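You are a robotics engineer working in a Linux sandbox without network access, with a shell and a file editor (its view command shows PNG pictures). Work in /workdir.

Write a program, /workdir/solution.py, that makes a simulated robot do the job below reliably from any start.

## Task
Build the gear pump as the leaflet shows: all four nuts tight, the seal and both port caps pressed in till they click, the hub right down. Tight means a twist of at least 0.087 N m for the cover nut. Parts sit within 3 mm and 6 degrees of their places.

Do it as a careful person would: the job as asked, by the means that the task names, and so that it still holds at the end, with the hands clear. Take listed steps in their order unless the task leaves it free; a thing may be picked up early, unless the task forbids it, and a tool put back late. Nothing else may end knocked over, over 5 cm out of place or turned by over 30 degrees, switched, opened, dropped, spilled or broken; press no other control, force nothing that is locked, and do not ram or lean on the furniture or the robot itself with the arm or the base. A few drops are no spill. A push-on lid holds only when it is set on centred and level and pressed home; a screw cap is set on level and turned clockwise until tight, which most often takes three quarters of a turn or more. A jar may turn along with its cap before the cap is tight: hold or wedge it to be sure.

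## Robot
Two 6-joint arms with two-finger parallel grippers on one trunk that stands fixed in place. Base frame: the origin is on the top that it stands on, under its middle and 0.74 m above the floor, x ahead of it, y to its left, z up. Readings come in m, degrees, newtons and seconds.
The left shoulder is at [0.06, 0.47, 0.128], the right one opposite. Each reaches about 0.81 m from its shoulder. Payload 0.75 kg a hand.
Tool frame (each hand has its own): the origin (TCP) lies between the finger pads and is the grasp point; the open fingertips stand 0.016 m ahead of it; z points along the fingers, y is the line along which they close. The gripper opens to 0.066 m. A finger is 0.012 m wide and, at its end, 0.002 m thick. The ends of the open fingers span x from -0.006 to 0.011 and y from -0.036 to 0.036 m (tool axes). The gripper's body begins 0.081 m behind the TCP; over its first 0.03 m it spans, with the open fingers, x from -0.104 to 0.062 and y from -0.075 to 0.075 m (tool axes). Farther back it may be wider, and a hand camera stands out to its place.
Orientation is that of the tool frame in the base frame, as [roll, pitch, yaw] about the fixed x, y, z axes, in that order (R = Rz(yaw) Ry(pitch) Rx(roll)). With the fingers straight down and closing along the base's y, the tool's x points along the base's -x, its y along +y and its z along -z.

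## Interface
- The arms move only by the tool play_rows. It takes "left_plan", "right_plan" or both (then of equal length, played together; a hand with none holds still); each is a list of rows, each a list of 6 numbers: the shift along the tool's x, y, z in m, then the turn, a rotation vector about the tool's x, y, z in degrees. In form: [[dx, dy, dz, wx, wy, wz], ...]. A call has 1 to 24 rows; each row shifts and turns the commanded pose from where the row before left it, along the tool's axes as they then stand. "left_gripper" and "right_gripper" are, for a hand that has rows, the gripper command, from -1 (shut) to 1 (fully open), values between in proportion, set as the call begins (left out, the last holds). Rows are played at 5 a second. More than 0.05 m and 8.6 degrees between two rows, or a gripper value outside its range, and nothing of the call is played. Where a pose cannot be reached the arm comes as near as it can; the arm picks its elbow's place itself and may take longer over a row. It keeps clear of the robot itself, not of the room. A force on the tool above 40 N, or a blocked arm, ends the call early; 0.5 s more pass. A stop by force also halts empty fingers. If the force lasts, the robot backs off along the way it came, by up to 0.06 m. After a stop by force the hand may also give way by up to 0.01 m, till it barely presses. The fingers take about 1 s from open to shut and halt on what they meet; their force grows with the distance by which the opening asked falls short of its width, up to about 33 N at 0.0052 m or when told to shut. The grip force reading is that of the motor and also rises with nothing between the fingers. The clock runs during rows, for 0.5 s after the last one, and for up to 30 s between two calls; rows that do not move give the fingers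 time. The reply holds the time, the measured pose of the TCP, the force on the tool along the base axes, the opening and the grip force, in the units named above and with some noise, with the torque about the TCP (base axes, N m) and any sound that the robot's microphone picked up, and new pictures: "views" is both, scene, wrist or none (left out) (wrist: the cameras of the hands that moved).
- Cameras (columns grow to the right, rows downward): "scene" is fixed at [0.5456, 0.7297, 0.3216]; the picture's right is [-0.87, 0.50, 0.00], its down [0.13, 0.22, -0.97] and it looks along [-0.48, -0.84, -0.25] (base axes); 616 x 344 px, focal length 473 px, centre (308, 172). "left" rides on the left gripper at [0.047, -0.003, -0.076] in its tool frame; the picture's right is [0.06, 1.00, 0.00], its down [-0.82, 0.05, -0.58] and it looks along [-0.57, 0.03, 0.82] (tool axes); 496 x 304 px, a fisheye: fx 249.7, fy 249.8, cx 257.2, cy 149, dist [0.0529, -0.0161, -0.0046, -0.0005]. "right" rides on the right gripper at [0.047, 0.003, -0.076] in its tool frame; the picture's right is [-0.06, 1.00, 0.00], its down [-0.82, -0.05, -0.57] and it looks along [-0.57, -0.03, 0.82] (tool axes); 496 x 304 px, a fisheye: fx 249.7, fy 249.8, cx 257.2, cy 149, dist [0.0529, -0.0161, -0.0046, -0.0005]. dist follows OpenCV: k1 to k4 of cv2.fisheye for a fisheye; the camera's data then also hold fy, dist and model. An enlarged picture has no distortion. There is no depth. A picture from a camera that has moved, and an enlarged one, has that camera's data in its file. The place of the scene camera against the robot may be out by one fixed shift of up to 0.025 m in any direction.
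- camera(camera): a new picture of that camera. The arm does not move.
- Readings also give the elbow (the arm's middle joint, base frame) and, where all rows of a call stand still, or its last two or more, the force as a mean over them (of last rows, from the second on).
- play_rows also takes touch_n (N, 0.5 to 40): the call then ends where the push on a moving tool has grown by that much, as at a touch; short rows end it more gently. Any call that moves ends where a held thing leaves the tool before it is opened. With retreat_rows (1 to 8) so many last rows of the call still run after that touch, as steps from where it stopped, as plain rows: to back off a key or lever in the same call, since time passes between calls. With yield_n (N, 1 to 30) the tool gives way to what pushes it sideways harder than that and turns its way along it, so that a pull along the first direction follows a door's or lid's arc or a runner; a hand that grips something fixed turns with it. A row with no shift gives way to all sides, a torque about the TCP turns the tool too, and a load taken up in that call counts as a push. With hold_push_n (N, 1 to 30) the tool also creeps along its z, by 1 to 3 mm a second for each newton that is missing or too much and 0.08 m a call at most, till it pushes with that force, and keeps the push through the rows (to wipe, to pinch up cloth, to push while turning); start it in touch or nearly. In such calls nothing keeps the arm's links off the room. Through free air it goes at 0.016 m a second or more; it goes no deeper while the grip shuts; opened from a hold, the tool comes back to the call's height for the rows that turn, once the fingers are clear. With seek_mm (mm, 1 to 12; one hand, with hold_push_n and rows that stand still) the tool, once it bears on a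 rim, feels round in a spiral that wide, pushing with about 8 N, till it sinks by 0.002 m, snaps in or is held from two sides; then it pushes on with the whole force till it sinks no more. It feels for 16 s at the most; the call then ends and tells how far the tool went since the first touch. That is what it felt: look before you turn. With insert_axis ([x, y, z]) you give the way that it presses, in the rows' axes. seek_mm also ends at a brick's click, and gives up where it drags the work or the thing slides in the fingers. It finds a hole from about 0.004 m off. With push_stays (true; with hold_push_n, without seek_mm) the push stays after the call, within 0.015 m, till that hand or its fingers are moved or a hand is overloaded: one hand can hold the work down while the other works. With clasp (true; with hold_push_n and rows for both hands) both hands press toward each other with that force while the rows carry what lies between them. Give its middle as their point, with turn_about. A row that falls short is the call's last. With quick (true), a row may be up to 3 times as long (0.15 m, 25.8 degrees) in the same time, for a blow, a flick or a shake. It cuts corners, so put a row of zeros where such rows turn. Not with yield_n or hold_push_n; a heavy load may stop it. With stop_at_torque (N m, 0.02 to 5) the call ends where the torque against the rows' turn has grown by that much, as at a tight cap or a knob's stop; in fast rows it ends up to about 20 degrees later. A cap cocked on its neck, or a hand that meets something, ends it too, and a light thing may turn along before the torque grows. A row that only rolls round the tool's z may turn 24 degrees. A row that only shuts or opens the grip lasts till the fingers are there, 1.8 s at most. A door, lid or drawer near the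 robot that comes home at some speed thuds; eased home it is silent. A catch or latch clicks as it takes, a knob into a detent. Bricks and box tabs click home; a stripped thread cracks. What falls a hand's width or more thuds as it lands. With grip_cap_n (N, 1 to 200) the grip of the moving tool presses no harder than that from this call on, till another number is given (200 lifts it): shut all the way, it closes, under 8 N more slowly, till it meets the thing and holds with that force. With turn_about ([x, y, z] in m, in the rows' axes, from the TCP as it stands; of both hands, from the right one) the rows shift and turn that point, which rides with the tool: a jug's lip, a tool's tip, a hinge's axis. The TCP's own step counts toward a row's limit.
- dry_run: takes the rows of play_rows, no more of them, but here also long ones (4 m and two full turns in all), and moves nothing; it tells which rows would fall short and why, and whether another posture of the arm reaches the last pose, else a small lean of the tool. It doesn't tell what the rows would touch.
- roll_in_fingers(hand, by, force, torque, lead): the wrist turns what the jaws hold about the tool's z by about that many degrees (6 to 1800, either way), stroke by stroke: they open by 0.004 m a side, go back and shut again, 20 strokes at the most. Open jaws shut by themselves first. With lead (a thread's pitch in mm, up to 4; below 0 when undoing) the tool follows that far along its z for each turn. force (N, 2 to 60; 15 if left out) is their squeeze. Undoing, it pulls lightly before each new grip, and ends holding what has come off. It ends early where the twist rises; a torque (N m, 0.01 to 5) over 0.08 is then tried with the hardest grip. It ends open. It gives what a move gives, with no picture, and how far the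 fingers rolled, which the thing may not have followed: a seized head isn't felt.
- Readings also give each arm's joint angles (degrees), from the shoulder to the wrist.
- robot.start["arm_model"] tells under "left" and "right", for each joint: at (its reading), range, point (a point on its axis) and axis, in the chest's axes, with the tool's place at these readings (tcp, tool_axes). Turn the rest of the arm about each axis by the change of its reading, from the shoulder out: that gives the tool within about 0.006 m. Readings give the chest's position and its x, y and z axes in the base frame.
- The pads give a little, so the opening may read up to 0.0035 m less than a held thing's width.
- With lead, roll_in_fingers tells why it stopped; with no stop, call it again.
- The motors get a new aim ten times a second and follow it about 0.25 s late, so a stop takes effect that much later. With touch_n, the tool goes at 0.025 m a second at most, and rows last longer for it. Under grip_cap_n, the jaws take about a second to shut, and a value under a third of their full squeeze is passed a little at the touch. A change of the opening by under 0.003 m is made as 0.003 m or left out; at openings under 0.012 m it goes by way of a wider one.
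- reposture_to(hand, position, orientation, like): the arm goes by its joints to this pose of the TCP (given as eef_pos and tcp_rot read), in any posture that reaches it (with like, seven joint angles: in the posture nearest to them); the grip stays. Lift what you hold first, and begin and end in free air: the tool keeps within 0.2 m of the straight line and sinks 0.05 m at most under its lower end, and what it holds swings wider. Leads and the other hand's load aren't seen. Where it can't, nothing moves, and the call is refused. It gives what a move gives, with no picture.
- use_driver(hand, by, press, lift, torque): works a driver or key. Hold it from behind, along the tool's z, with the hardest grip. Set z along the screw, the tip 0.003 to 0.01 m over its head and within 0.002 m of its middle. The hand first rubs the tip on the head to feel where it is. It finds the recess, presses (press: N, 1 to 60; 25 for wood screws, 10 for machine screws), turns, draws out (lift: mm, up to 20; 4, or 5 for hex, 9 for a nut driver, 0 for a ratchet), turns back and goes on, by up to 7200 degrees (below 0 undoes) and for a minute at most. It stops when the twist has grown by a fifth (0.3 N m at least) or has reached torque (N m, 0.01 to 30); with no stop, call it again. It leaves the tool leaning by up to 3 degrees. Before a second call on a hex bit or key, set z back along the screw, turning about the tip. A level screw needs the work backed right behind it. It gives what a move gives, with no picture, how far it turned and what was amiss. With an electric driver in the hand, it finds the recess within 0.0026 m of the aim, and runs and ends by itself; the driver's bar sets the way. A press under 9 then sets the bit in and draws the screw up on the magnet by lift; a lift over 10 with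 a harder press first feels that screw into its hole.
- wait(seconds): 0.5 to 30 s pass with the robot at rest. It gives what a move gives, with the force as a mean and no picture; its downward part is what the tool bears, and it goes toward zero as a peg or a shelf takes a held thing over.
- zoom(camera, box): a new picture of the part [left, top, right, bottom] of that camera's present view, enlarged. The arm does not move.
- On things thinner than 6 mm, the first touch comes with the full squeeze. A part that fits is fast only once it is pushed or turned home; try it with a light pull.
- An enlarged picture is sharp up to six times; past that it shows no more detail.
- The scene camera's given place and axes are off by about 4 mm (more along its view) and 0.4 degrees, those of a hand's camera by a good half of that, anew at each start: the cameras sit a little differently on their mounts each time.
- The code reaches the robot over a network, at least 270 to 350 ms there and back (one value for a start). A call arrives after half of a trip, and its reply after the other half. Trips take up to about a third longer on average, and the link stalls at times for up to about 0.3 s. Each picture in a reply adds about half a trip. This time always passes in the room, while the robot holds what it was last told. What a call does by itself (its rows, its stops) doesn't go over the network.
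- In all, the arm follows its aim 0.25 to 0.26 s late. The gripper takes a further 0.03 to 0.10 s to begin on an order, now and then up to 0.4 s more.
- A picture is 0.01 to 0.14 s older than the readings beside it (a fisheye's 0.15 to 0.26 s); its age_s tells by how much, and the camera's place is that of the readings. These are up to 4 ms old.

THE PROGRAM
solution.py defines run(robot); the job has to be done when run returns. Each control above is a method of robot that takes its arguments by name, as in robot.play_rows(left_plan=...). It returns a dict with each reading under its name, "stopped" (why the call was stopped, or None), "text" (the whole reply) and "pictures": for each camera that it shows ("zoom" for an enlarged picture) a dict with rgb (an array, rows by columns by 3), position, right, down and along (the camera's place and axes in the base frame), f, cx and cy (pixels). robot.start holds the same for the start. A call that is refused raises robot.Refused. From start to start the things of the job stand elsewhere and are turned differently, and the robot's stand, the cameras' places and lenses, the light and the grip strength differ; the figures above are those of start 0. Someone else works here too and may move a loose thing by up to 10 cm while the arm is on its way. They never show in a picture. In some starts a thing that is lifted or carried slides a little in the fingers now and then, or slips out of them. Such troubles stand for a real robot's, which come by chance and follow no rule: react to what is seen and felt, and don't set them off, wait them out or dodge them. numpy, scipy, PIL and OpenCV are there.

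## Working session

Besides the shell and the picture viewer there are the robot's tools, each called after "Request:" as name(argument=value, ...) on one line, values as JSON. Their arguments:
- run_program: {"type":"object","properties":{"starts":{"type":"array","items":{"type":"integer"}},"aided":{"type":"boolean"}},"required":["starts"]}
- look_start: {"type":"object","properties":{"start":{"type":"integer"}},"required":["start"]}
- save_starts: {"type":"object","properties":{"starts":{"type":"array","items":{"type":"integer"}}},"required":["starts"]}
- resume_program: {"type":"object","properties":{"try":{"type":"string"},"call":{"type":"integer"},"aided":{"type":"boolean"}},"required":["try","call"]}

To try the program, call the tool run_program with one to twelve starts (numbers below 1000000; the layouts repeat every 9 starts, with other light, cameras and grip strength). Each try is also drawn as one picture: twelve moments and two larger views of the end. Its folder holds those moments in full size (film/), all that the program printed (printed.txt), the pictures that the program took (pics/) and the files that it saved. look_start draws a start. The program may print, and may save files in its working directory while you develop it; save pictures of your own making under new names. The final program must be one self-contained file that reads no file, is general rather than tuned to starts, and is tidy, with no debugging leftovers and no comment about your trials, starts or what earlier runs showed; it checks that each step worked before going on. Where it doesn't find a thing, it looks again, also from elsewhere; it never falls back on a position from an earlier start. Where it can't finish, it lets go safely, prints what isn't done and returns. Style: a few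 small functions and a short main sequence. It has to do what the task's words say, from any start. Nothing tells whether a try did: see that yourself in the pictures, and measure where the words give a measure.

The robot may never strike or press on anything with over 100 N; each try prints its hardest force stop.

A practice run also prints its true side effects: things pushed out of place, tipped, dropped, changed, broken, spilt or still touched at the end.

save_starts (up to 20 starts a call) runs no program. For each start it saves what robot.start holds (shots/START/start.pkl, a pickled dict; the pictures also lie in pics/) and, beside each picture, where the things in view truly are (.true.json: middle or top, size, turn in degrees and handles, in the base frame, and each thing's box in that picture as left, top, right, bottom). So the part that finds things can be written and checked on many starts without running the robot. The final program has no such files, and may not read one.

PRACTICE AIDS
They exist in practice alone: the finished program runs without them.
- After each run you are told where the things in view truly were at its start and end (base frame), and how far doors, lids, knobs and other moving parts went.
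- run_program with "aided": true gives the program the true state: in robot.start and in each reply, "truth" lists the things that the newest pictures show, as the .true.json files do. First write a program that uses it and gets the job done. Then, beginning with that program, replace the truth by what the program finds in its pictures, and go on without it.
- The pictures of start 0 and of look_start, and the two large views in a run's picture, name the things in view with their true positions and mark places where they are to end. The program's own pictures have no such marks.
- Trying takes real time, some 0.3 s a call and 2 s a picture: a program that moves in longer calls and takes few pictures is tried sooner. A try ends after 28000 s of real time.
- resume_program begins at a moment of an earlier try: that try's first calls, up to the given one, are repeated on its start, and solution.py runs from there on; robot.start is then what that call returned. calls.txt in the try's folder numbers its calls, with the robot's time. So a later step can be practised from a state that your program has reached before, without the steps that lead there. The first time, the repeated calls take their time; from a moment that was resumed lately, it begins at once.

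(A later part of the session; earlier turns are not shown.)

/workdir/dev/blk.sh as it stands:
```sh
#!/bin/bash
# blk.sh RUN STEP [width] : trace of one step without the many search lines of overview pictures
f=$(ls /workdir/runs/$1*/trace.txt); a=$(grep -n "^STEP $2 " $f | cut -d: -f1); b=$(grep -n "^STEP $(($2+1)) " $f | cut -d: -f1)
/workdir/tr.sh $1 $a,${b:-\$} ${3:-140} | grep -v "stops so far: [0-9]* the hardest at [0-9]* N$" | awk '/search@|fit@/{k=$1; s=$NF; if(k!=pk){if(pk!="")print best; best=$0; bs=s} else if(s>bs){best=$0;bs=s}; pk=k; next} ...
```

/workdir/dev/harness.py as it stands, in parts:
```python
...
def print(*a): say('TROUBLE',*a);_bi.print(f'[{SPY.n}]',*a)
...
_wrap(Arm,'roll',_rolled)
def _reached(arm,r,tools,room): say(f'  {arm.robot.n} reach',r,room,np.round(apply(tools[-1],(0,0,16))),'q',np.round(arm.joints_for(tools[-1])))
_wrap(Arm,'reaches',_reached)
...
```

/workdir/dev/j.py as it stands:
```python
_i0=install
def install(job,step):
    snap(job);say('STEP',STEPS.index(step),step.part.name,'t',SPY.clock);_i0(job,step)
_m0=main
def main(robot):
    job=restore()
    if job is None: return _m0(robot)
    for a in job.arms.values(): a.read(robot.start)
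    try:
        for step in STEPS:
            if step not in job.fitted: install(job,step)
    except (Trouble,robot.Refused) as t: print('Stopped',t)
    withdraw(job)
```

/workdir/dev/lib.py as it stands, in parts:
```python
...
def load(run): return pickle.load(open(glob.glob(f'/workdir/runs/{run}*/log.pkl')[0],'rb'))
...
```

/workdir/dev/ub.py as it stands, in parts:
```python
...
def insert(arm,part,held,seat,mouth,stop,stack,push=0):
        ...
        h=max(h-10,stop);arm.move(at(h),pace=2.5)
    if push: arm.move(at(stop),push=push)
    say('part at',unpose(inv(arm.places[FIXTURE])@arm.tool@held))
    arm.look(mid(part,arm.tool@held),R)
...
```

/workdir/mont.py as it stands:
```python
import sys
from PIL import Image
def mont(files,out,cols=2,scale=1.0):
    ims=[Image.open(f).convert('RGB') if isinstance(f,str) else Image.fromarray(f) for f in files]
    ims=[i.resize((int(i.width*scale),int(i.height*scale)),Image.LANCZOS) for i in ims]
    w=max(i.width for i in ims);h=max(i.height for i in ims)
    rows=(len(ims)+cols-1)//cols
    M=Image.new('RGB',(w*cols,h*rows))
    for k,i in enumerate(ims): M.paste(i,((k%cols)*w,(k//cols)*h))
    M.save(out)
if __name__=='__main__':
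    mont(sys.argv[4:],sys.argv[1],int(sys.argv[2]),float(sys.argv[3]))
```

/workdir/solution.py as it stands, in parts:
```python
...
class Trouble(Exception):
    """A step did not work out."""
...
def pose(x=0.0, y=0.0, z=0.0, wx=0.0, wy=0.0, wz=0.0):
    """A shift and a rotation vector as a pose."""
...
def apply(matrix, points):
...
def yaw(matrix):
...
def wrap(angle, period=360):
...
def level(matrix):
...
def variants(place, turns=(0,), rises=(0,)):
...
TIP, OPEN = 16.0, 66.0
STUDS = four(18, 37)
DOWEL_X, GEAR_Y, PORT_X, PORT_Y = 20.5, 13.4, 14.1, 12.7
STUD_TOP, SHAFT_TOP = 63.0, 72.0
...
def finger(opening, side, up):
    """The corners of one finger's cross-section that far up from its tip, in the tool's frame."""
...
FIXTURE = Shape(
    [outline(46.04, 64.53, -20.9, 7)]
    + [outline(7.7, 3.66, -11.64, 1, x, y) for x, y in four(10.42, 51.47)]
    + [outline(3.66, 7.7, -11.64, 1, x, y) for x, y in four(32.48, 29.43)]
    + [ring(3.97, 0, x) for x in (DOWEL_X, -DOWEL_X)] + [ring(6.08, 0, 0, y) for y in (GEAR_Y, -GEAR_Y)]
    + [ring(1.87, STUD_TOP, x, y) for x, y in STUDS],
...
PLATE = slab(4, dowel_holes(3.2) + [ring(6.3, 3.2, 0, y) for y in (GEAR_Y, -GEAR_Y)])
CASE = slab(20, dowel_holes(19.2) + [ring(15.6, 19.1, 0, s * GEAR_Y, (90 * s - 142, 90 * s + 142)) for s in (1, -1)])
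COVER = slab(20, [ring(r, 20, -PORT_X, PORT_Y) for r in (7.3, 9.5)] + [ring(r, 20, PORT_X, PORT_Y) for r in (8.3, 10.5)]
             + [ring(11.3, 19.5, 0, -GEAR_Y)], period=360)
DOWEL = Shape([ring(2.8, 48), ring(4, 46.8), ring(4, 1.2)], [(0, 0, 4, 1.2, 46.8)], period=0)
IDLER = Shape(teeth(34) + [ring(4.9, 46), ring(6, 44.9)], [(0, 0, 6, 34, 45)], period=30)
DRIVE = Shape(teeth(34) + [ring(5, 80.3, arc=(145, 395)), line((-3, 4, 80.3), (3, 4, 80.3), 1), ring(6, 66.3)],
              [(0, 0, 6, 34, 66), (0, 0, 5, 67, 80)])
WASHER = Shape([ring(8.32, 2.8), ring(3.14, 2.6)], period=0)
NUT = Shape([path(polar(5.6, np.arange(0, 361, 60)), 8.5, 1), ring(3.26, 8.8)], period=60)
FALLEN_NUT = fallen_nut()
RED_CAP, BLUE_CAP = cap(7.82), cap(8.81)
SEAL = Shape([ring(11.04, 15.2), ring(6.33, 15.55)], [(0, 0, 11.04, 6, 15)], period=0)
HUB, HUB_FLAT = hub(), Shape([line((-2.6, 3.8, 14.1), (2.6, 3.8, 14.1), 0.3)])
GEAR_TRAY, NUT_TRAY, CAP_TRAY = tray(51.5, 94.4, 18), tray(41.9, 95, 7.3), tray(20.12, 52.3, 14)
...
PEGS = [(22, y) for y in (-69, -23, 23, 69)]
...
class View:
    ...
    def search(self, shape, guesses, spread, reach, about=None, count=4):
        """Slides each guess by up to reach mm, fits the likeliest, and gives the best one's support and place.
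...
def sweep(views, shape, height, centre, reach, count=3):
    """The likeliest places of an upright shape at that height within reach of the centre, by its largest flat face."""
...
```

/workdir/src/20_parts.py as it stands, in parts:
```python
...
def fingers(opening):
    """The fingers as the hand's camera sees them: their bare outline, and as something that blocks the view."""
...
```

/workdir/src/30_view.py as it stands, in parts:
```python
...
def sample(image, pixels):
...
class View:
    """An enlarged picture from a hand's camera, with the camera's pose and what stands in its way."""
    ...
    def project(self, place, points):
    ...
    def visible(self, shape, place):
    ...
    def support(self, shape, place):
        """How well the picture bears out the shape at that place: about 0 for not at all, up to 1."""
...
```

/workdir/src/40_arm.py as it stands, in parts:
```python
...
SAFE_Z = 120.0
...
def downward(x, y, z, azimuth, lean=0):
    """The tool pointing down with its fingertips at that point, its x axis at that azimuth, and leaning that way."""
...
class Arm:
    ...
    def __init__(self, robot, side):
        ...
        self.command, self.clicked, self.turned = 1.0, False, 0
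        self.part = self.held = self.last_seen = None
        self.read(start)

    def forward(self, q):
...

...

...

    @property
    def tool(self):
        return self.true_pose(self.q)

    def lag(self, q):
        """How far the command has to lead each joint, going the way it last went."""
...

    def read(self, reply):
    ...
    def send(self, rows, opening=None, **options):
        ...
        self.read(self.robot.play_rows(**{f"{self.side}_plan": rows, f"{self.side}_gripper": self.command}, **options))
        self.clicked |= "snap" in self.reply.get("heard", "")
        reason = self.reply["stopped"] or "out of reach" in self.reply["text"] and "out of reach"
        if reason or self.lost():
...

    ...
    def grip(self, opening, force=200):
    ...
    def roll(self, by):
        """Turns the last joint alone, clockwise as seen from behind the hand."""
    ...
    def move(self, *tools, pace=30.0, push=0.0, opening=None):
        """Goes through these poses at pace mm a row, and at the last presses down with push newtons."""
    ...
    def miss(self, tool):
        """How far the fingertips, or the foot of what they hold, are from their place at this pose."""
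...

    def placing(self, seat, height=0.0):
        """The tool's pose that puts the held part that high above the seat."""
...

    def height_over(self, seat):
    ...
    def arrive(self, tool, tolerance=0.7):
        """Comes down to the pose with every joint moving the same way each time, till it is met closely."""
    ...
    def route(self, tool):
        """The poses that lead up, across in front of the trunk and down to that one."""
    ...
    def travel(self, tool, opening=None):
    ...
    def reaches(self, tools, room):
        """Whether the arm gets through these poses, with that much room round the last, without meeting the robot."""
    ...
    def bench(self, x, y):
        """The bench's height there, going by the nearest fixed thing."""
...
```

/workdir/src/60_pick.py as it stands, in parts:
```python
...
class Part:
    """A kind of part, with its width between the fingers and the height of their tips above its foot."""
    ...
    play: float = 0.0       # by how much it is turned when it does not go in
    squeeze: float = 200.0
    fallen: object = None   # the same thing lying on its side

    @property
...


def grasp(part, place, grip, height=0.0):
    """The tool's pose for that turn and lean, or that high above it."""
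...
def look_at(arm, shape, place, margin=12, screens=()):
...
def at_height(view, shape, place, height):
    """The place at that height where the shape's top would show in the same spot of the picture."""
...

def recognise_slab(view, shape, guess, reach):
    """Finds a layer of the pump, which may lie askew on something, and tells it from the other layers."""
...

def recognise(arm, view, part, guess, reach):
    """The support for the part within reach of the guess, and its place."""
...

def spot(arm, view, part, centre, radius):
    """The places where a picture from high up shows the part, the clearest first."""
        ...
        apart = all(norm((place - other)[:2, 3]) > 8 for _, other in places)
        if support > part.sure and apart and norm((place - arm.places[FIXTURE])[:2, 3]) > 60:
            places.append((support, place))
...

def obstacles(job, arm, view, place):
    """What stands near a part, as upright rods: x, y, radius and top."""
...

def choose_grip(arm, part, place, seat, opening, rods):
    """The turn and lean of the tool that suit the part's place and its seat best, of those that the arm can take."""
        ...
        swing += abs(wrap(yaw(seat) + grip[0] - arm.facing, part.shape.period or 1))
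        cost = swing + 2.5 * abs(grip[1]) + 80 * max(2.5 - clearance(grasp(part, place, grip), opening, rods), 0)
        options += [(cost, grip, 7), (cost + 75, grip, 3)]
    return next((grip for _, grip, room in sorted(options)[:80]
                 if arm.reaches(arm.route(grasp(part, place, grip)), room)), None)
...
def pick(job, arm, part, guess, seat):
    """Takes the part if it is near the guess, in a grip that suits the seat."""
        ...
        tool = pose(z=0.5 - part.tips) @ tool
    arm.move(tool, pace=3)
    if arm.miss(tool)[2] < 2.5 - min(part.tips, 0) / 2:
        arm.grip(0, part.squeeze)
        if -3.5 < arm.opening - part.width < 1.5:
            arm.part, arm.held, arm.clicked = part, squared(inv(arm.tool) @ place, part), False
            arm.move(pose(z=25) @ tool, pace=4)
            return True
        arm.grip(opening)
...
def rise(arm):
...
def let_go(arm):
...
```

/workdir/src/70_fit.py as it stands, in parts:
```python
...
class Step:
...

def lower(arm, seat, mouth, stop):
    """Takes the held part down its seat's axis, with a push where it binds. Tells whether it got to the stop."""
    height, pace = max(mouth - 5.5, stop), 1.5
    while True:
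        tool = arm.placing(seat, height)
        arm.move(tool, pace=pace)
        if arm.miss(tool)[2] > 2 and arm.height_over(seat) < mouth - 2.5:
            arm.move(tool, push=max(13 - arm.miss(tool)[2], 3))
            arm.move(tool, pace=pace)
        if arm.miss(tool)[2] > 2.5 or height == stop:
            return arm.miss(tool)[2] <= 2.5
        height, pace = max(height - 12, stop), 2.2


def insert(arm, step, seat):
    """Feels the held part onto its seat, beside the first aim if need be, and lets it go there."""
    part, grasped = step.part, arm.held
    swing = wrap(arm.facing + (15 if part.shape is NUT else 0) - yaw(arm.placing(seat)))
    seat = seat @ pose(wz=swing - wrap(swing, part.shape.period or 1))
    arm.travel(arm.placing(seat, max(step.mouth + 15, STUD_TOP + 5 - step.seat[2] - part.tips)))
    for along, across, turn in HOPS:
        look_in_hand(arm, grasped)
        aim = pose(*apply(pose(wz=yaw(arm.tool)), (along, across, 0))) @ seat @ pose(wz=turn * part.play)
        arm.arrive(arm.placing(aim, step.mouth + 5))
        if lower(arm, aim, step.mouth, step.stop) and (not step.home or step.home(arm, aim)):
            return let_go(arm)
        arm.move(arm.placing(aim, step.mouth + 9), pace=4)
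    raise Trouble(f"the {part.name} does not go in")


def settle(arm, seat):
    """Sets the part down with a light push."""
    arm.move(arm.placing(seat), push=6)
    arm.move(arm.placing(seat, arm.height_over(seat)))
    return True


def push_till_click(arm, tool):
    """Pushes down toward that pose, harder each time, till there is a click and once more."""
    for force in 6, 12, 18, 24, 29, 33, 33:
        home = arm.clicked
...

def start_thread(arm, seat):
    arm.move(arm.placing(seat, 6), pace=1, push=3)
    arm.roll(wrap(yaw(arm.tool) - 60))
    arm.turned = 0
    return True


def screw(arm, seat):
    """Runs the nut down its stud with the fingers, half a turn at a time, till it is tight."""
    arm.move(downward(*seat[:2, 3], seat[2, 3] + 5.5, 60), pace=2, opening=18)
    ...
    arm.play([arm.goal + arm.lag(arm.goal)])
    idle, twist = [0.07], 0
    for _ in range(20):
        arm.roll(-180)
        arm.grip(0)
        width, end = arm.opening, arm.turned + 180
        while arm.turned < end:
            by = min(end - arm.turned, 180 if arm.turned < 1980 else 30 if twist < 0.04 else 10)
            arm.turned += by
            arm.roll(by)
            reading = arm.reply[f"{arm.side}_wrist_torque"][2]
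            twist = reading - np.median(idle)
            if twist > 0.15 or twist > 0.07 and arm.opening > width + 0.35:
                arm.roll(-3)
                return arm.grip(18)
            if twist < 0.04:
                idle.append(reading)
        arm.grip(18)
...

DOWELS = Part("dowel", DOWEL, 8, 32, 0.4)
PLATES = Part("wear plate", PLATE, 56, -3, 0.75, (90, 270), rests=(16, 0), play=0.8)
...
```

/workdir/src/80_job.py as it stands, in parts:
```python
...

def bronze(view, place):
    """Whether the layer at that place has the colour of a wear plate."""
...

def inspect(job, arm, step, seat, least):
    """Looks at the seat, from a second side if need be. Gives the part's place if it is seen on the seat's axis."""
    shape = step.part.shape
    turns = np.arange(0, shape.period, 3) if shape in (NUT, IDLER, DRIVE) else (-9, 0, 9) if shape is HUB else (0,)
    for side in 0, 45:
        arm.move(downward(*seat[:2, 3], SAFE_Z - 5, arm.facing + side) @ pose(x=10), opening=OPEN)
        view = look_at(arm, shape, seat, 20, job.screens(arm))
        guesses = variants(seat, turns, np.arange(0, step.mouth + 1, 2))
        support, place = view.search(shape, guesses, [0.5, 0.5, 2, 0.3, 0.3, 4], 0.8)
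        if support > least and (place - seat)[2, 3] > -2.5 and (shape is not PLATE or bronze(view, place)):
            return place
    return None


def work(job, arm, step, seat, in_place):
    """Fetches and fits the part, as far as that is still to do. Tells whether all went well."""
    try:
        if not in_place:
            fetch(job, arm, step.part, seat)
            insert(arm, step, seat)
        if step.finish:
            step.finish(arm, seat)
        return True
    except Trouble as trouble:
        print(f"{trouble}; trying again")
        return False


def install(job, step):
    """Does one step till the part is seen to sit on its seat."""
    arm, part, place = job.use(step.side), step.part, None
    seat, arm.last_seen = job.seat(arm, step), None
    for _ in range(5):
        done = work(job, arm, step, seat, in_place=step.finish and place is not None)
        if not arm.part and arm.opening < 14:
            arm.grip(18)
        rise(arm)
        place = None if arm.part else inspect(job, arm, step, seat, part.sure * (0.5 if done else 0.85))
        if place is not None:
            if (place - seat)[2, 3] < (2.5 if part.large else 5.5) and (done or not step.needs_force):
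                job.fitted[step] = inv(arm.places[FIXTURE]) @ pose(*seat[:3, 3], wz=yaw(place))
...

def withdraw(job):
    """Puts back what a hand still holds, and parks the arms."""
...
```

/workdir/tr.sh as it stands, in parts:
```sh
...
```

```bash
cd /workdir; dev/blk.sh 026_start107 15 130 | head -82
```

```text
STEP 15 nut t 1526.2
 690 l mv [151 238.9 220] err [-0.8 -5.2 3.9] [-1 -0.2 -0.2] F [-0.1 -4.4 2.0] w 65.7 
 691 look f1025
 search@691 NUT [119.2 164.3 1.6 32.2] d [-0.1 0.1 0 0 0 -6.8] sup 0.64
 SPOT NUT [151 189] [] cpu 2.24
 search@691 FALLEN_NUT [162.7 212.4 1.5 12.3] d [0 -0.2 0 0 0 -6.7] sup 0.42
 SPOT FALLEN_NUT [151 189] [] cpu 2.91
 692 l mv [152.3 330 220] err [-1 -4.7 2.6] [-1.1 -0.8 -0.6] F [1.3 -2.6 3.3] w 65.7 
 693 look f1022
 search@693 NUT [169.1 276.7 18 30.9] d [-0.1 0.1 0 0 0 -4.1] sup 0.97
 SPOT NUT [152 283] [[170.0 274.0 10.0]] cpu 2.03
 694 reach True 7 [170 274 11] q [61 -10 144 -1 46 -57]
 GRIP nut (30 0) clear 9.0 cpu 0.02
 695 l mv [169.7 273.8 43.3] err [-0.6 -1.6 3.9] [-0.5 -0.6 -0.2] F [0.4 -0.5 2.2] w 65.7 
 696 look f1116
 search@696 NUT [170.2 273.1 9.6 30.5] d [-0.1 -0.9 0.1 0 0 -4.7] sup 0.97
 697 reach True 7 [170 273 11] q [61 -10 144 -1 46 -58]
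 GRIP nut (30 0) clear 9.0 cpu 0.02
 698 l mv [170.2 273.1 35.4] err [-0.5 -1.7 5] [-0.7 -0.6 -0] F [-0.2 -1.3 2.5] w 17.2 
 701 l ARR [170.2 273.1 21.4] err [0 -0.7 0.7] [-0.2 -0.1 0.1] F [1.3 -0.3 1.5] w 17.2 
 702 look f1595
 search@702 NUT [170.5 273.4 9.8 31.4] d [0.5 0 0.1 0 0 0.8] sup 0.96
 703 l mv [170.5 273.4 11.3] err [-1.1 -0.4 1.3] [-0.5 -0.3 -0.1] F [-0.2 -0.8 1.6] w 17.2 
 704 grip 0.0 -> w 8.9 f 33.0 [169.2 273.4 12.3]
 705 l mv [170.5 273.4 36.3] err [-1.8 0.8 -1.7] [-0.1 0 0.2] F [-0.7 0.3 -3.7] w 8.9 
 PICK nut True
 706 l mv [126.9 -27 109.1] err [-0.5 -2.3 -6.5] [0 0.4 -0.8] F [1.3 -0.7 2.0] w 8.9 
 707 look f1199
 fit@707 NUT [126.4 -28.7 100.1 58.2] d [-0.1 0 0.1 0.1 -0.1 -0.3] sup 0.79
 HAND [0 0.2 0.3] [0 0 -0.1]
 712 l ARR [127 -26.9 98.9] err [0.8 0 -0.6] [-0.1 0.1 -0.4] F [-0.1 -2.9 2.2] w 8.9 
 713 l mv [127 -26.9 88.9] err [0.1 -1.6 6.1] [-0.8 0 -0.1] F [0.4 -3.1 12.1] w 8.9 
 LOWER False 13.11
 714 l mv [127 -26.9 102.9] err [-0.3 0.1 -2.1] [-0.2 0 -0.1] F [0.5 1.1 -4.3] w 8.9 
 715 look f1199
 fit@715 NUT [126.7 -26.1 98.2 59.1] d [0 0 -0.1 0.5 -0.8 -0.3] sup 0.69
 HAND [0 0.9 0.3] [0 0 0.1]
 717 l ARR [127 -25.9 99.1] err [0 0.2 1] [0 0.1 -0.1] F [0.4 -0.6 2.1] w 8.9 
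 718 l mv [127 -25.9 89.1] err [0.1 0.3 2.5] [0 0.1 -0.1] F [0.4 1.9 1.8] w 8.9 
 LOWER False 9.55
 719 l mv [127 -25.9 103.1] err [-1.1 0.7 -3.5] [0.3 -0.1 0.2] F [0.2 1.3 -3.5] w 8.9 
 720 look f1199
 fit@720 NUT [125.8 -24.7 96.9 59.4] d [0 0 -0.2 0 0 -0.3] sup 0.74
 HAND [0 0 0.3] [0 0 0.2]
 722 l ARR [127 -27.9 99.2] err [-0.4 0.1 -0.6] [0 -0.1 -0.2] F [1.2 0.0 2.0] w 8.9 
 723 l mv [127 -27.9 89.2] err [-0.3 -1.3 5.7] [-0.5 -0.3 -0.2] F [1.1 -3.9 11.8] w 8.9 
 LOWER False 12.69
 724 l mv [127 -27.9 103.2] err [-1.4 0 -1.4] [0 0 -0.1] F [0.1 -0.3 -3.8] w 8.9 
 725 look f1199
 fit@725 NUT [125.6 -27.3 99.1 59.3] d [0 0.1 -0.2 0.5 -0.8 -0.1] sup 0.68
 HAND [0 1.1 -0] [0.3 -0.1 -0.2]
 730 l ARR [127 -27.2 98.8] err [-0.4 0.4 0.1] [-0.1 -0.1 -0.1] F [-0.8 -0.3 2.1] w 8.9 
 731 l mv [127 -27.2 88.8] err [-0.6 -1.1 6.1] [-0.6 -0.3 -0.1] F [0.9 -3.9 10.7] w 8.9 
 LOWER False 13.11
 732 l mv [127 -27.2 102.8] err [-2.4 -0.7 -0.3] [-0.1 -0.1 0.1] F [0.3 1.2 -3.1] w 8.9 
 733 look f1199
 fit@733 NUT [124.5 -27.3 99.8 59.2] d [0 0 -0.2 0.4 -0.8 -0.1] sup 0.71
 HAND [0 1.1 -0.1] [0.3 -0.1 -0.2]
 738 l ARR [127 -27.2 98.8] err [0 0.3 -0.4] [0.3 0.1 -0.2] F [0.1 0.5 0.9] w 8.9 
 739 l mv [127 -27.2 88.8] err [-0.4 -1.3 6.1] [-0.4 0 -0.2] F [0.8 -3.5 11.6] w 8.9 
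 LOWER False 13.13
 740 l mv [127 -27.2 102.8] err [-1.4 1.3 -2.1] [0.3 0 -0.2] F [0.5 0.4 -2.6] w 8.9 
 741 look f1199
 fit@741 NUT [125.5 -25.3 98 58.9] d [0 0.1 -0.1 0.5 -0.9 -0] sup 0.68
 HAND [0 1.3 -0.1] [0.3 -0.1 -0.3]
 743 l ARR [126 -27.2 98.8] err [-0.3 0.2 -0.3] [-0.3 0 0.4] F [1.0 2.0 0.8] w 8.9 
 744 l mv [126 -27.2 88.8] err [-0.6 -1.4 6.2] [-1 -0.1 0.3] F [0.4 -3.7 12.9] w 8.9 
 LOWER False 13.24
 745 l mv [126 -27.2 102.8] err [-1.8 0.6 0.1] [-0.1 -0.1 0.3] F [0.0 2.7 -2.9] w 8.9 
 746 look f1199
 fit@746 NUT [124.1 -25.8 100.5 59.5] d [0.2 0.2 -2.3 0.8 -1.4 0.1] sup 0.66
 HAND [0 1.6 -0.1] [0.3 -0.1 -0.2]
 751 l ARR [128 -27.2 98.8] err [-0.9 -0.6 0.2] [0 -0.1 -0.2] F [0.8 -0.4 2.1] w 8.9 
 752 l mv [128 -27.2 88.8] err [-1.1 -1.6 6] [-0.4 -0.2 -0.2] F [-0.1 0.4 9.0] w 8.9 
 LOWER False 13.01
 753 l mv [128 -27.2 102.8] err [-1.3 0.8 -2.4] [0.3 -0.1 -0.1] F [0.4 1.2 -3.8] w 8.9 
 754 look f1199
 fit@754 NUT [126.6 -25.9 97.7 59] d [0 0.1 -0.2 0.7 -1.2 -0.1] sup 0.62
 HAND [0 1.4 0.1] [0.1 0 0.2]
 758 l ARR [126 -25.9 99.2] err [1 -0.5 -0.6] [-0.4 0 0.2] F [0.3 2.4 1.4] w 8.9 
 759 l mv [126 -25.9 89.2] err [0.1 -2.2 5.7] [-0.9 0 0.3] F [1.1 -3.5 11.7] w 8.9 
 LOWER False 12.74
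```

```bash
cd /workdir
cat > dev/t40.py <<'E'
from lib import *
import collections
def colour(view,shape,place):
    return np.median(sample(view.rgb, view.project(place, view.visible(shape, place)[None, :, :3] * (0.8, 0.8, 1)))[0], 0)
R=collections.defaultdict(list)
for run in ['026_start100','026_start104','026_start107','026_start109','026_start3','025_start1','025_start4','025_start6','025_start8']:
    L=load(run);Rr={e['n']:e for e in L['log']};looks={e['n']:e for e in L['ev'] if e['ev']=='look'};V={}
    for e in L['ev']:
        if e['ev']=='fit' and e['shape'] in('PLATE','RED_CAP','BLUE_CAP','SEAL','CASE','COVER') and e['n']<900:
            if e['n'] not in V:
                l=looks[e['n']];v=View(Rr[e['n']]['r']['pictures']['zoom'],l['q'],fingers(l['opening'])[1],[(globals()[s],p) for s,p in l['screens']]);v.camera,v.tool=l['camera'],l['tool'];V={e['n']:v}
            v=V[e['n']];S=globals()[e['shape']];s=v.support(S,e['place'])
            if s>(0.75 if S.radius>30 else 0.45) and v.opening>20 if hasattr(v,'opening') else s>(0.75 if S.radius>30 else 0.45):
                c=colour(v,S,e['place']).astype(float);k=2 if e['shape']=='BLUE_CAP' else 0
                R[e['shape']].append((round(c[k]/np.delete(c,k).max(),2),round(c[k]/c[2-k],2),round(s,2),run[4:],e['n']))
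for k,v in R.items():
    v.sort();print(k,len(v),[x[0] for x in v[::max(1,len(v)//14)]],v[-1][0]);print('   ',[x[1] for x in v[::max(1,len(v)//14)]]);print('   ',[x for x in v if x[0]<1.25][-5:] if k not in('CASE','COVER') else v[-4:])
E
cd dev; time python3 t40.py
```

```text
PLATE 189 [np.float64(1.0), np.float64(1.17), np.float64(1.25), np.float64(1.27), np.float64(1.28), np.float64(1.29), np.float64(1.32), np.float64(1.33), np.float64(1.34), np.float64(1.35), np.float64(1.38), np.float64(1.39), np.float64(1.41), np.float64(1.43), np.float64(1.45)] 1.48
    [np.float64(1.02), np.float64(1.84), np.float64(2.01), np.float64(1.92), np.float64(2.13), np.float64(2.3), np.float64(2.0), np.float64(2.36), np.float64(2.42), np.float64(2.54), np.float64(2.44), np.float64(2.59), np.float64(2.53), np.float64(2.49), np.float64(2.6)]
    [(np.float64(1.23), np.float64(1.98), 0.88, 'start104', 116), (np.float64(1.24), np.float64(1.99), 0.86, 'start104', 239), (np.float64(1.24), np.float64(2.01), 0.86, 'start104', 239), (np.float64(1.24), np.float64(2.01), 0.86, 'start104', 239), (np.float64(1.24), np.float64(2.02), 0.86, 'start104', 239)]
CASE 74 [np.float64(0.91), np.float64(0.97), np.float64(1.0), np.float64(1.01), np.float64(1.02), np.float64(1.02), np.float64(1.03), np.float64(1.03), np.float64(1.05), np.float64(1.05), np.float64(1.05), np.float64(1.07), np.float64(1.08), np.float64(1.08), np.float64(1.09)] 1.09
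    [np.float64(0.91), np.float64(0.97), np.float64(1.0), np.float64(1.03), np.float64(1.04), np.float64(1.07), np.float64(1.05), np.float64(1.12), np.float64(1.08), np.float64(1.09), np.float64(1.15), np.float64(1.2), np.float64(1.13), np.float64(1.15), np.float64(1.12)]
    [(np.float64(1.09), np.float64(1.12), 0.9, 'start1', 145), (np.float64(1.09), np.float64(1.12), 0.92, 'start6', 148), (np.float64(1.09), np.float64(1.12), 0.92, 'start6', 148), (np.float64(1.09), np.float64(1.12), 0.92, 'start6', 148)]
COVER 64 [np.float64(0.91), np.float64(0.91), np.float64(0.93), np.float64(0.96), np.float64(0.98), np.float64(0.99), np.float64(1.01), np.float64(1.02), np.float64(1.03), np.float64(1.04), np.float64(1.04), np.float64(1.04), np.float64(1.04), np.float64(1.06), np.float64(1.06), np.float64(1.06)] 1.08
    [np.float64(0.91), np.float64(0.93), np.float64(0.93), np.float64(1.05), np.float64(0.98), np.float64(0.99), np.float64(1.01), np.float64(1.04), np.float64(1.03), np.float64(1.04), np.float64(1.07), np.float64(1.07), np.float64(1.08), np.float64(1.11), np.float64(1.11), np.float64(1.17)]
    [(np.float64(1.06), np.float64(1.17), 0.92, 'start4', 262), (np.float64(1.06), np.float64(1.18), 0.97, 'start4', 252), (np.float64(1.06), np.float64(1.18), 0.97, 'start4', 257), (np.float64(1.08), np.float64(1.18), 0.85, 'start4', 277)]
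RED_CAP 45 [np.float64(2.2), np.float64(2.89), np.float64(2.98), np.float64(3.05), np.float64(3.08), np.float64(3.11), np.float64(3.17), np.float64(3.25), np.float64(3.27), np.float64(3.35), np.float64(3.37), np.float64(3.43), np.float64(3.46), np.float64(3.5), np.float64(3.65)] 3.72
    [np.float64(2.49), np.float64(3.12), np.float64(3.3), np.float64(3.32), np.float64(3.44), np.float64(3.4), np.float64(3.6), np.float64(3.57), np.float64(3.73), np.float64(3.58), np.float64(3.72), np.float64(3.89), np.float64(3.92), np.float64(4.35), np.float64(4.06)]
    []
BLUE_CAP 68 [np.float64(0.94), np.float64(1.35), np.float64(1.55), np.float64(1.63), np.float64(1.66), np.float64(1.67), np.float64(1.68), np.float64(1.69), np.float64(1.7), np.float64(1.73), np.float64(1.74), np.float64(1.75), np.float64(1.75), np.float64(1.76), np.float64(1.76), np.float64(1.77), np.float64(1.77)] 1.82
    [np.float64(2.42), np.float64(1.78), np.float64(2.11), np.float64(2.34), np.float64(2.42), np.float64(2.6), np.float64(2.63), np.float64(2.83), np.float64(2.7), np.float64(2.6), np.float64(3.0), np.float64(2.93), np.float64(3.05), np.float64(2.94), np.float64(2.95), np.float64(2.61), np.float64(3.12)]
    [(np.float64(0.94), np.float64(2.42), 0.54, 'start3', 837), (np.float64(0.94), np.float64(2.43), 0.56, 'start3', 853), (np.float64(0.95), np.float64(2.33), 0.55, 'start3', 845), (np.float64(0.98), np.float64(1.05), 0.62, 'start3', 891)]
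SEAL 47 [np.float64(1.2), np.float64(1.32), np.float64(1.75), np.float64(1.85), np.float64(1.87), np.float64(1.89), np.float64(1.92), np.float64(1.93), np.float64(1.95), np.float64(1.96), np.float64(1.99), np.float64(2.0), np.float64(2.05), np.float64(2.09), np.float64(2.11), np.float64(2.13)] 2.19
    [np.float64(1.3), np.float64(1.46), np.float64(2.0), np.float64(2.08), np.float64(2.11), np.float64(2.16), np.float64(2.26), np.float64(2.3), np.float64(2.35), np.float64(2.3), np.float64(2.33), np.float64(2.55), np.float64(2.46), np.float64(2.42), np.float64(2.55), np.float64(2.47)]
    [(np.float64(1.2), np.float64(1.3), 0.56, 'start109', 818), (np.float64(1.24), np.float64(1.35), 0.52, 'start6', 752)]
real	0m9.127s
user	0m8.291s
sys	0m0.732s
```

```bash
cd /workdir; python3 - <<'E'
import re
def sub(f,a,b,n=1):
    s=open(f).read();assert s.count(a)>=1,(f,a);assert n==0 or s.count(a)==n,(f,a,s.count(a));open(f,'w').write(s.replace(a,b))
A,P,F,J='src/40_arm.py','src/60_pick.py','src/70_fit.py','src/80_job.py'
sub(A,'''        self.clicked |= "snap" in self.reply.get("heard", "")
''','''        heard = self.reply.get("heard", "")
        self.clicked = "snap" in heard or self.clicked and "pop" not in heard
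''')
sub(A,'''        self.part = self.held = self.last_seen = None
''','''        self.part = self.held = self.last_seen = None
        self.bumps = []
''')
sub(A,'''    def placing(self''','''    def reading(self, name):
        """The upward part of a force or a torque."""
        return self.reply[f"{self.side}_{name}"][2]

    def placing(self''')
sub(P,'''    squeeze: float = 200.0
''','''    squeeze: float = 200.0
    hue: int = None         # its strongest colour channel, if it is reddish or blue
''')
sub(P,'''def recognise_slab(''','''def on_fixture(arm, place):
    return norm((place - arm.places[FIXTURE])[:2, 3]) < 60


def coloured(view, part, place):
    """Whether what shows at that place has the part's colour, if it has one."""
    if part.hue is None:
        return True
    colour = np.median(sample(view.rgb, view.project(place, part.shape.edges[None, :, :3] * (0.8, 0.8, 1)))[0], 0)
    return colour[part.hue] > max(1.45 * colour[2 - part.hue], colour[1])


def recognise_slab(''')
s=open(P).read()
a=s.index('def recognise(arm');b=s.index('def spot(')
s=s[:a]+'''def recognise_small(view, shape, guess, reach, heights):
    """Finds an upright part at the height of the guess or at one of the others."""
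    heights = [guess[2, 3]] + [height for height in heights if abs(height - guess[2, 3]) > 3]
    turns = range(0, 360, 5) if shape is HUB else (-9, -3, 3, 9) if shape.period else (0,)
    spread = [3, 3, 0.4, 0.2, 0.2, 8]
    support, place = max((view.search(shape, variants(at_height(view, shape, guess, height), turns), spread, reach)
                          for height in heights), key=first)
    if shape is HUB:
        place = max(variants(place, (0, 120, 240)), key=lambda way: view.support(HUB_FLAT, way))
    return support, place


def recognise(arm, view, part, guess, reach):
    """The support for the part within reach of the guess, and its place."""
    if part.large:
        support, place = recognise_slab(view, part.shape, guess, reach)
    else:
        heights = [] if on_fixture(arm, guess) else np.add(part.rests, arm.bench(*guess[:2, 3]))
        support, place = recognise_small(view, part.shape, guess, reach, heights)
    return support * coloured(view, part, place), place


'''+s[b:]
a=s.index('def obstacles(');b=s.index('def choose_grip(')
s=s[:a]+'''def rod(place, top, radius):
    """An obstacle: the pose of its top, its half sizes, and the radius by which it reaches beyond them."""
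    return place @ pose(z=top), (0, 0), radius


def box(place, top, shape):
    return place @ pose(z=top), shape.edges[:, :2].max(0) - 6, 6


def gap(points, obstacle):
    """How far those of the points that are no higher than the obstacle stay clear of it."""
    top, half, radius = obstacle
    points = apply(inv(top), points)
    return np.min(norm((abs(points[points[:, 2] < 1, :2]) - half).clip(min=0), axis=1) - radius, initial=9)


def obstacles(job, arm, view, place):
    """What stands near a part, leaving out what it lies on or in."""
    base = arm.places[FIXTURE]
    found = [box(at, -11 if shape is FIXTURE else shape.top, shape) for shape, at in arm.places.items()]
    found += [rod(base @ pose(x, y), STUD_TOP, 4) for x, y in STUDS]
    found += [box(at, shape.top, shape) for shape, at in job.screens(arm)[1:]]
    if NUT_TRAY in arm.places:
        tray_place = arm.places[NUT_TRAY]
        found += [rod(tray_place @ pose(side * x, y), top, radius) for x, y in PEGS for side in (1, -1)
                  for radius, top in ((5.3 - 0.7 * side, 16), (2.7, 23))]
        found += [rod(other, shape.top, shape.radius) for shape, least in ((NUT, 0.7), (FALLEN_NUT, 0.55))
                  for score, other in sweep([view], shape, tray_place[2, 3] + 8, place[:2, 3], 22) if score > least]
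    return arm.bumps + [obstacle for obstacle in found if gap([(*place[:2, 3], -20)], obstacle) > 0]


def clearance(tool, opening, others):
    """The least gap between the hand and these obstacles."""
    corners = np.array([finger(opening, side, up) for side in (1, -1) for up in (*range(0, 20, 2), *range(20, 80, 5))])
    body = [(x, y, -81) for x in np.linspace(-104, 62, 14) for y in np.linspace(-75, 75, 13)]
    points = apply(tool, np.vstack([*np.vstack(np.linspace(corners[:, :2], corners[:, 2:], 7)), body]))
    return min([9.0] + [gap(points, obstacle) for obstacle in others])


'''+s[b:]
open(P,'w').write(s)
sub(P,'''        if support > part.sure and apart and norm((place - arm.places[FIXTURE])[:2, 3]) > 60:''','''        if support > part.sure and apart and not on_fixture(arm, place):''')
sub(P,'def choose_grip(arm, part, place, seat, opening, rods):','def choose_grip(arm, part, place, seat, opening, others):')
sub(P,'''        cost = swing + 2.5 * abs(grip[1]) + 80 * max(2.5 - clearance(grasp(part, place, grip), opening, rods), 0)
        options += [(cost, grip, 7), (cost + 75, grip, 3)]
''','''        free = clearance(grasp(part, place, grip), opening, others)
        cost = swing + 2.5 * abs(grip[1]) + 80 * max(2.5 - free, 0)
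        if free > -5:
            options += [(cost, grip, 7), (cost + 75, grip, 3)]
''')
sub(P,'''    arm.move(tool, pace=3)
    if arm.miss(tool)[2] < 2.5 - min(part.tips, 0) / 2:
''','''    arm.move(tool, pace=3)
    if arm.miss(tool)[2] > 2:
        arm.move(tool, push=3)
    if arm.miss(tool)[2] > 2.5 - min(part.tips, 0) / 2:
        arm.bumps += [rod(level(arm.tool @ pose(3.5, side * (opening / 2 + 1), TIP)), 3, 4) for side in (1, -1)]
    else:
''')
s=open(F).read()
s=s.replace('''
    @property
    def needs_force(self):
        return self.home is press or self.finish is not None
''','')
a=s.index('def lower(');b=s.index('def start_thread(')
s=s[:a]+'''def lower(arm, seat, mouth, stop):
    """Takes the held part down its seat's axis, with a push where it binds. Tells whether it got to the stop."""
    height, pace = max(mouth - 5.5, stop), 1.5
    while True:
        tool = arm.placing(seat, height)
        arm.move(tool, pace=pace)
        entered = arm.height_over(seat) < mouth - 2.5
        if arm.miss(tool)[2] > 2 and (entered or arm.reading("force") < 5):
            arm.move(tool, push=max(13 - arm.miss(tool)[2], 3) if entered else 3)
            arm.move(tool, pace=pace)
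        if arm.miss(tool)[2] > 2.5 or height == stop:
            return arm.miss(tool)[2] <= 2.5
        height, pace = max(height - 12, stop), 2.2


def best_turn(arm, seat):
    """The seat turned, as far as the held part's symmetry allows, to where the arm is at ease and clear of the robot."""
    period, facing = arm.part.shape.period or 15, arm.facing + (15 if arm.part.shape is NUT else 0)
    ways = sorted(variants(seat, range(0, 360, period)), key=lambda way: abs(wrap(yaw(arm.placing(way)) - facing)))
    return next((way for way in ways[:1 + 100 // period] if arm.reaches(arm.route(arm.placing(way)), 8)), ways[0])


def insert(arm, step, seat):
    """Feels the held part onto its seat, beside the first aim if need be, and lets it go there."""
    part, grasped, seat = step.part, arm.held, best_turn(arm, seat)
    arm.travel(arm.placing(seat, max(step.mouth + 15, STUD_TOP + 5 - step.seat[2] - part.tips)))
    for along, across, turn in HOPS:
        look_in_hand(arm, grasped)
        aim = pose(*apply(pose(wz=yaw(arm.tool)), (along, across, 0))) @ seat @ pose(wz=turn * part.play)
        arm.arrive(arm.placing(aim, step.mouth + 5))
        if lower(arm, aim, step.mouth, step.stop):
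            if step.home:
                step.home(arm, aim)
            return let_go(arm)
        arm.move(arm.placing(aim, step.mouth + 9), pace=4)
    raise Trouble(f"the {part.name} does not go in")


def settle(arm, seat, push=6):
    """Sets the part down with a light push."""
    arm.move(arm.placing(seat), push=push)
    arm.move(arm.placing(seat, arm.height_over(seat)))


def press(arm, part, seat):
    """Presses the part in with a fingertip on either side of its middle, harder each time, till it clicks."""
    tool = downward(*seat[:2, 3], seat[2, 3] + part.shape.top, arm.facing) @ pose(x=-3.5)
    arm.move(pose(z=20) @ tool, pace=4)
    arm.grip(part.width - 7)
    arm.arrive(pose(z=12) @ tool)
    height = 6.5
    for force in 6, 12, 18, 24, 29, 33, 33:
        home = arm.clicked
        arm.move(pose(z=height) @ tool, pace=1.5, push=force - 6 * (home and force > 12))
        height = arm.miss(tool)[2] - 0.5
        if home and force > 6:
            break
    arm.move(pose(z=height + 5) @ tool, pace=2)
    if not arm.clicked:
        raise Trouble(f"the {part.name} does not click")


'''+s[b:]
s=s.replace('''    arm.turned = 0
    return True
''','''    arm.turned = 0
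''').replace('def screw(arm, seat):','def screw(arm, part, seat):')
s=s.replace('''    idle, twist = [0.07], 0
''','''    idle, twist, width = [0.07], 0, part.width
''').replace('''        width, end = arm.opening, arm.turned + 180
''','''        width, end = min(width, arm.opening), arm.turned + 180
''').replace('''            reading = arm.reply[f"{arm.side}_wrist_torque"][2]
            twist = reading - np.median(idle)
            if twist > 0.15 or twist > 0.07 and arm.opening > width + 0.35:
''','''            twist = arm.reading("wrist_torque") - np.median(idle)
            if twist > 0.18 or twist > 0.07 and arm.opening > width + 0.6:
''').replace("idle.append(reading)",'idle.append(arm.reading("wrist_torque"))')
a=s.index('DOWELS = Part')
s=s[:a]+'''DOWELS = Part("dowel", DOWEL, 8, 32, 0.4, rests=(4, 0))
PLATES = Part("wear plate", PLATE, 56, -3, 0.75, (90, 270), rests=(16, 0), play=0.8, hue=0)
GEAR_CASE = Part("gear case", CASE, 56, 4, 0.75, (90, 270), play=0.8)
DRIVE_GEAR = Part("drive gear", DRIVE, 12, 48, 0.5, rests=(4, 0))
IDLER_GEAR = Part("idler gear", IDLER, 12, 36, 0.5, rests=(4, 0), play=4)
FRONT_COVER = Part("front cover", COVER, 56, 4, 0.75, (90, 270), play=0.8)
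WASHERS = Part("washer", WASHER, 16.7, -2.5, 0.7, rests=(16, 8, 0))
FALLEN_NUTS = Part("nut", FALLEN_NUT, 10.4, 2.5, 0.7, (0, 180), (-27,), (8, 0))
NUTS = Part("nut", NUT, 10, 1.5, 0.8, range(30, 360, 60), (0,), (8, 16.5, 0), pad=0, fallen=FALLEN_NUTS)
RED_PORT_CAP = Part("red cap", RED_CAP, 15.6, 8, 0.45, rests=(10, 14, 0), hue=0)
BLUE_PORT_CAP = Part("blue cap", BLUE_CAP, 17.6, 8, 0.45, rests=(10, 14, 0), hue=2)
SHAFT_SEAL = Part("seal", SEAL, 22, 8.5, 0.7, rests=(12, 18, 0), squeeze=5, hue=0)
COUPLING_HUB = Part("hub", HUB, 29.3, 4, 0.6, play=5)

STEPS = [
    *(Step("right", DOWELS, (x, 0, -14), 14, 1, settle) for x in (DOWEL_X, -DOWEL_X)),
    Step("right", PLATES, (0, 0, 0), STUD_TOP, 4),
    Step("right", GEAR_CASE, (0, 0, 4), STUD_TOP - 4, 0, settle),
    Step("right", DRIVE_GEAR, (0, 0.3 - GEAR_Y, -9), 20, 1, settle),
    Step("right", IDLER_GEAR, (0, GEAR_Y - 0.4, -9), 20, 4),
    Step("right", PLATES, (0, 0, 24), SHAFT_TOP - 24, 4),
    Step("left", FRONT_COVER, (0, 0, 28), SHAFT_TOP - 28, 0, settle),
    *(Step("left", WASHERS, (x, y, 48), STUD_TOP - 48, 4) for x, y in STUDS),
    *(Step("left", NUTS, (x, y, 51), STUD_TOP - 51, 7, start_thread, screw) for x, y in STUDS),
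    Step("right", RED_PORT_CAP, (-PORT_X, PORT_Y, 43), 5, 4.5, settle, press),
    Step("right", BLUE_PORT_CAP, (PORT_X, PORT_Y, 43), 5, 4.5, settle, press),
    Step("right", SHAFT_SEAL, (0, -GEAR_Y, 40), SHAFT_TOP - 40, 9.5, finish=press),
    Step("left", COUPLING_HUB, (0, -GEAR_Y, 57.3), SHAFT_TOP - 57.3, 1, settle),
]


'''
s=s.replace("def settle(arm, seat, push=6):","def settle(arm, seat):").replace("push=push)\n    arm.move(arm.placing(seat, arm.h","push=6)\n    arm.move(arm.placing(seat, arm.h")
open(F,'w').write(s)
s=open(J).read()
a=s.index('def bronze(');b=s.index('def withdraw(')
s=s[:a]+'''def inspect(job, arm, step, seat, least):
    """Looks at the seat, from a second side if need be. Gives the part's place if it is seen on the seat's axis."""
    shape = step.part.shape
    turns = range(-30, 30, 3) if shape is NUT else range(-15, 16, 3) if shape in (IDLER, DRIVE, HUB) else (0,)
    for side in 0, 45:
        arm.move(downward(*seat[:2, 3], SAFE_Z - 5, arm.facing + side) @ pose(x=10), opening=OPEN)
        view = look_at(arm, shape, seat, 20, job.screens(arm))
        guesses = variants(seat, turns, np.arange(0, step.mouth + 1, 2))
        support, place = view.search(shape, guesses, [0.5, 0.5, 2, 0.3, 0.3, 4], 0.8)
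        if support > least and (place - seat)[2, 3] > -2.5 and coloured(view, step.part, place):
            return place
    return None


def work(job, arm, step, seat, place):
    """Does what is left of the step, given the part's place if it is on the seat's axis. Tells whether all went well."""
    try:
        if place is None:
            fetch(job, arm, step.part, seat)
        elif not step.finish and not pick(job, arm, step.part, place, seat):
            raise Trouble(f"the {step.part.name} sticks above its seat")
        if arm.part:
            insert(arm, step, seat)
        if step.finish:
            step.finish(arm, step.part, seat)
        return True
    except Trouble as trouble:
        print(f"{trouble}; trying again")
        return False


def install(job, step):
    """Does one step till the part is seen to sit on its seat."""
    arm, place = job.use(step.side), None
    seat, arm.last_seen, arm.bumps = job.seat(arm, step), None, []
    for _ in range(5):
        done = work(job, arm, step, seat, place)
        if not arm.part and arm.opening < 14:
            arm.grip(18)
        rise(arm)
        place = None if arm.part else inspect(job, arm, step, seat, 0.35 if done else 0.55)
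        if place is not None and (place - seat)[2, 3] < 5.5 and (done or not step.finish):
            job.fitted[step] = inv(arm.places[FIXTURE]) @ pose(*seat[:3, 3], wz=yaw(place))
            return
    raise Trouble(f"the {step.part.name} could not be fitted")


'''+s[b:]
open(J,'w').write(s)
E
sed -i 's/def _reached(arm,r,tools,room)/def _reached(arm,r,tools,room)/' dev/harness.py; ./build.sh dev/j.py; awk 'length>120' src/*.py | head; python3 -m pyflakes solution.py 2>/dev/null | head
```

```text
1355 solution.py
        weight = cv2.erode(shown.astype(np.float32), np.ones((5, 5))) / norm(grid - view.camera[:3, 3], axis=2) ** 4 * 1e10
    support, place = view.search(shape, variants(guess, np.arange(-6, 7, 1.5), (-3, 0, 3)), [3, 3, 3, 0.2, 0.2, 8], reach)
    """Looks at the guess from above and then from just over the part. Gives the tool's pose for taking it, and its place."""
    """The seat turned, as far as the held part's symmetry allows, to where the arm is at ease and clear of the robot."""
    """Does what is left of the step, given the part's place if it is on the seat's axis. Tells whether all went well."""
```

```bash
cd /workdir; python3 - <<'E'
def sub(f,a,b,n=1):
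    s=open(f).read();assert s.count(a)>=1,(f,a);assert n==0 or s.count(a)==n,(f,a,s.count(a));open(f,'w').write(s.replace(a,b))
A,P,F,J='src/40_arm.py','src/60_pick.py','src/70_fit.py','src/80_job.py'
sub(F,'''    for force in 6, 12, 18, 24, 29, 33, 33:
        home = arm.clicked
        arm.move(pose(z=height) @ tool, pace=1.5, push=force - 6 * (home and force > 12))
        height = arm.miss(tool)[2] - 0.5
        if home and force > 6:
            break
    arm.move(pose(z=height + 5) @ tool, pace=2)
''','''    for force in 9, 14, 19, 24, 29, 33, 33:
        arm.move(pose(z=height) @ tool, pace=1.5, push=force)
        height = arm.miss(tool)[2] - 0.5
        if arm.clicked and height < 2:
            break
    arm.move(pose(z=height + 5) @ tool, pace=2)
''')
sub(F,'''            twist = arm.reading("wrist_torque") - np.median(idle)
            if twist > 0.18 or twist > 0.07 and arm.opening > width + 0.6:
                arm.roll(-3)
                return arm.grip(18)
            if twist < 0.04:
                idle.append(arm.reading("wrist_torque"))
''','''            twists.append(arm.reading("wrist_torque") - np.median(idle))
            if twists[-1] > 0.18 or max(twists[-3:]) > 0.08 and arm.opening > width + 0.6:
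                arm.roll(-3)
                return arm.grip(18)
            if twists[-1] < 0.04:
                idle.append(arm.reading("wrist_torque"))
''')
sub(F,'idle, twist, width = [0.07], 0, part.width','idle, twists, width = [0.07], [0], part.width')
sub(F,'30 if twist < 0.04 else 10','30 if twists[-1] < 0.04 else 10')
sub(F,'''"""Runs the nut down its stud with the fingers, half a turn at a time, till it is tight."""''','''"""Runs the nut down with the fingers, half a turn at a time, till it is so tight that it forces them apart."""''')
sub(F,'''"""The seat turned, as far as the held part's symmetry allows, to where the arm is at ease and clear of the robot."""''','''"""The seat turned, within the held part's symmetry, to where the arm is at ease and clear of the robot."""''')
sub(J,'''"""Does what is left of the step, given the part's place if it is on the seat's axis. Tells whether all went well."""''','''"""Does what is left of the step, given the part's place if it is over the seat. Tells whether all went well."""''')
sub(P,'''"""Looks at the guess from above and then from just over the part. Gives the tool's pose for taking it, and its place."""''','''"""Looks at the guess from above, then from close by. Gives the tool's pose for taking the part, and its place."""''')
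sub(P,'''    support, place = view.search(shape, variants(guess, np.arange(-6, 7, 1.5), (-3, 0, 3)), [3, 3, 3, 0.2, 0.2, 8], reach)
''','''    guesses = variants(guess, np.arange(-6, 7, 1.5), (-3, 0, 3))
    support, place = view.search(shape, guesses, [3, 3, 3, 0.2, 0.2, 8], reach)
''')
sub('src/30_view.py','''        weight = cv2.erode(shown.astype(np.float32), np.ones((5, 5))) / norm(grid - view.camera[:3, 3], axis=2) ** 4 * 1e10
''','''        nearness = 316 / norm(grid - view.camera[:3, 3], axis=2)
        weight = cv2.erode(shown.astype(np.float32), np.ones((5, 5))) * nearness ** 4
''')
E
cat dev/t30.py | head -40
```

```text
from lib import *
class FA:
    """fake arm for offline tests"""
    def __init__(s,L,side,n=None):
        best=None
        s.side=side;s.sign=1 if side=='left' else -1;s.facing=90*s.sign
        import io,zlib
        class U(pickle.Unpickler):
            def persistent_load(self,k):
                if k=='SPY': return None
                return globals()[k] if isinstance(k,str) else None
        ks=sorted(L['snaps']);job=U(io.BytesIO(zlib.decompress(L['snaps'][ks[-1]]))).load()
        s.arm=job.arms[side];s.job=job
def getarm(L,side): return FA(L,side).arm
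if __name__=='__main__':
    L=load('024_start3');V=views(L);arm=getarm(L,'left')
    print({k:np.round(unpose(p),1) for k,p in zip('abc',arm.places.values())})
    ims=[]
    for n,y in (22,-47),(24,47):
        v=arm.update(V[n]);c=apply(arm.places[NUT_TRAY],(10,y,0))[:2]
        for kind in NUTS,FALLEN_NUTS:
            t=time.time();r=spot(arm,v,kind,c,75);print(n,kind.shape is NUT,[(np.round(unpose(p)[[0,1,2,5]],1),round(v.support(kind.shape,p),2)) for p in r],round(time.time()-t,1))
            for p in r: ims.append(overlay(v,[(kind.shape,p)],p,14,240,5,f'{n} {v.support(kind.shape,p):.2f}'))
            for rest in kind.rests: print('   rest',rest,[(round(s,2),np.round(p[:2,3]).tolist()) for s,p in sweep([v],kind.shape,arm.bench(*c)+rest,c,75,4)])
    for n in 30,32:
        v=arm.update(V[n]);g=v.at@pose(z=-4.4)
        for kind in NUTS,FALLEN_NUTS:
            for a in (0,45,90,135):
                s,p=recognise(arm,v,kind,pose(*g[:2,3],8,wz=a),10);print(n,kind.shape is NUT,a,round(s,2),np.round(unpose(p),1))
            ims.append(overlay(v,[(kind.shape,p)],p,14,240,5,f'{n} {s:.2f}'))
    mont(ims,'/tmp/a.png',5)
```

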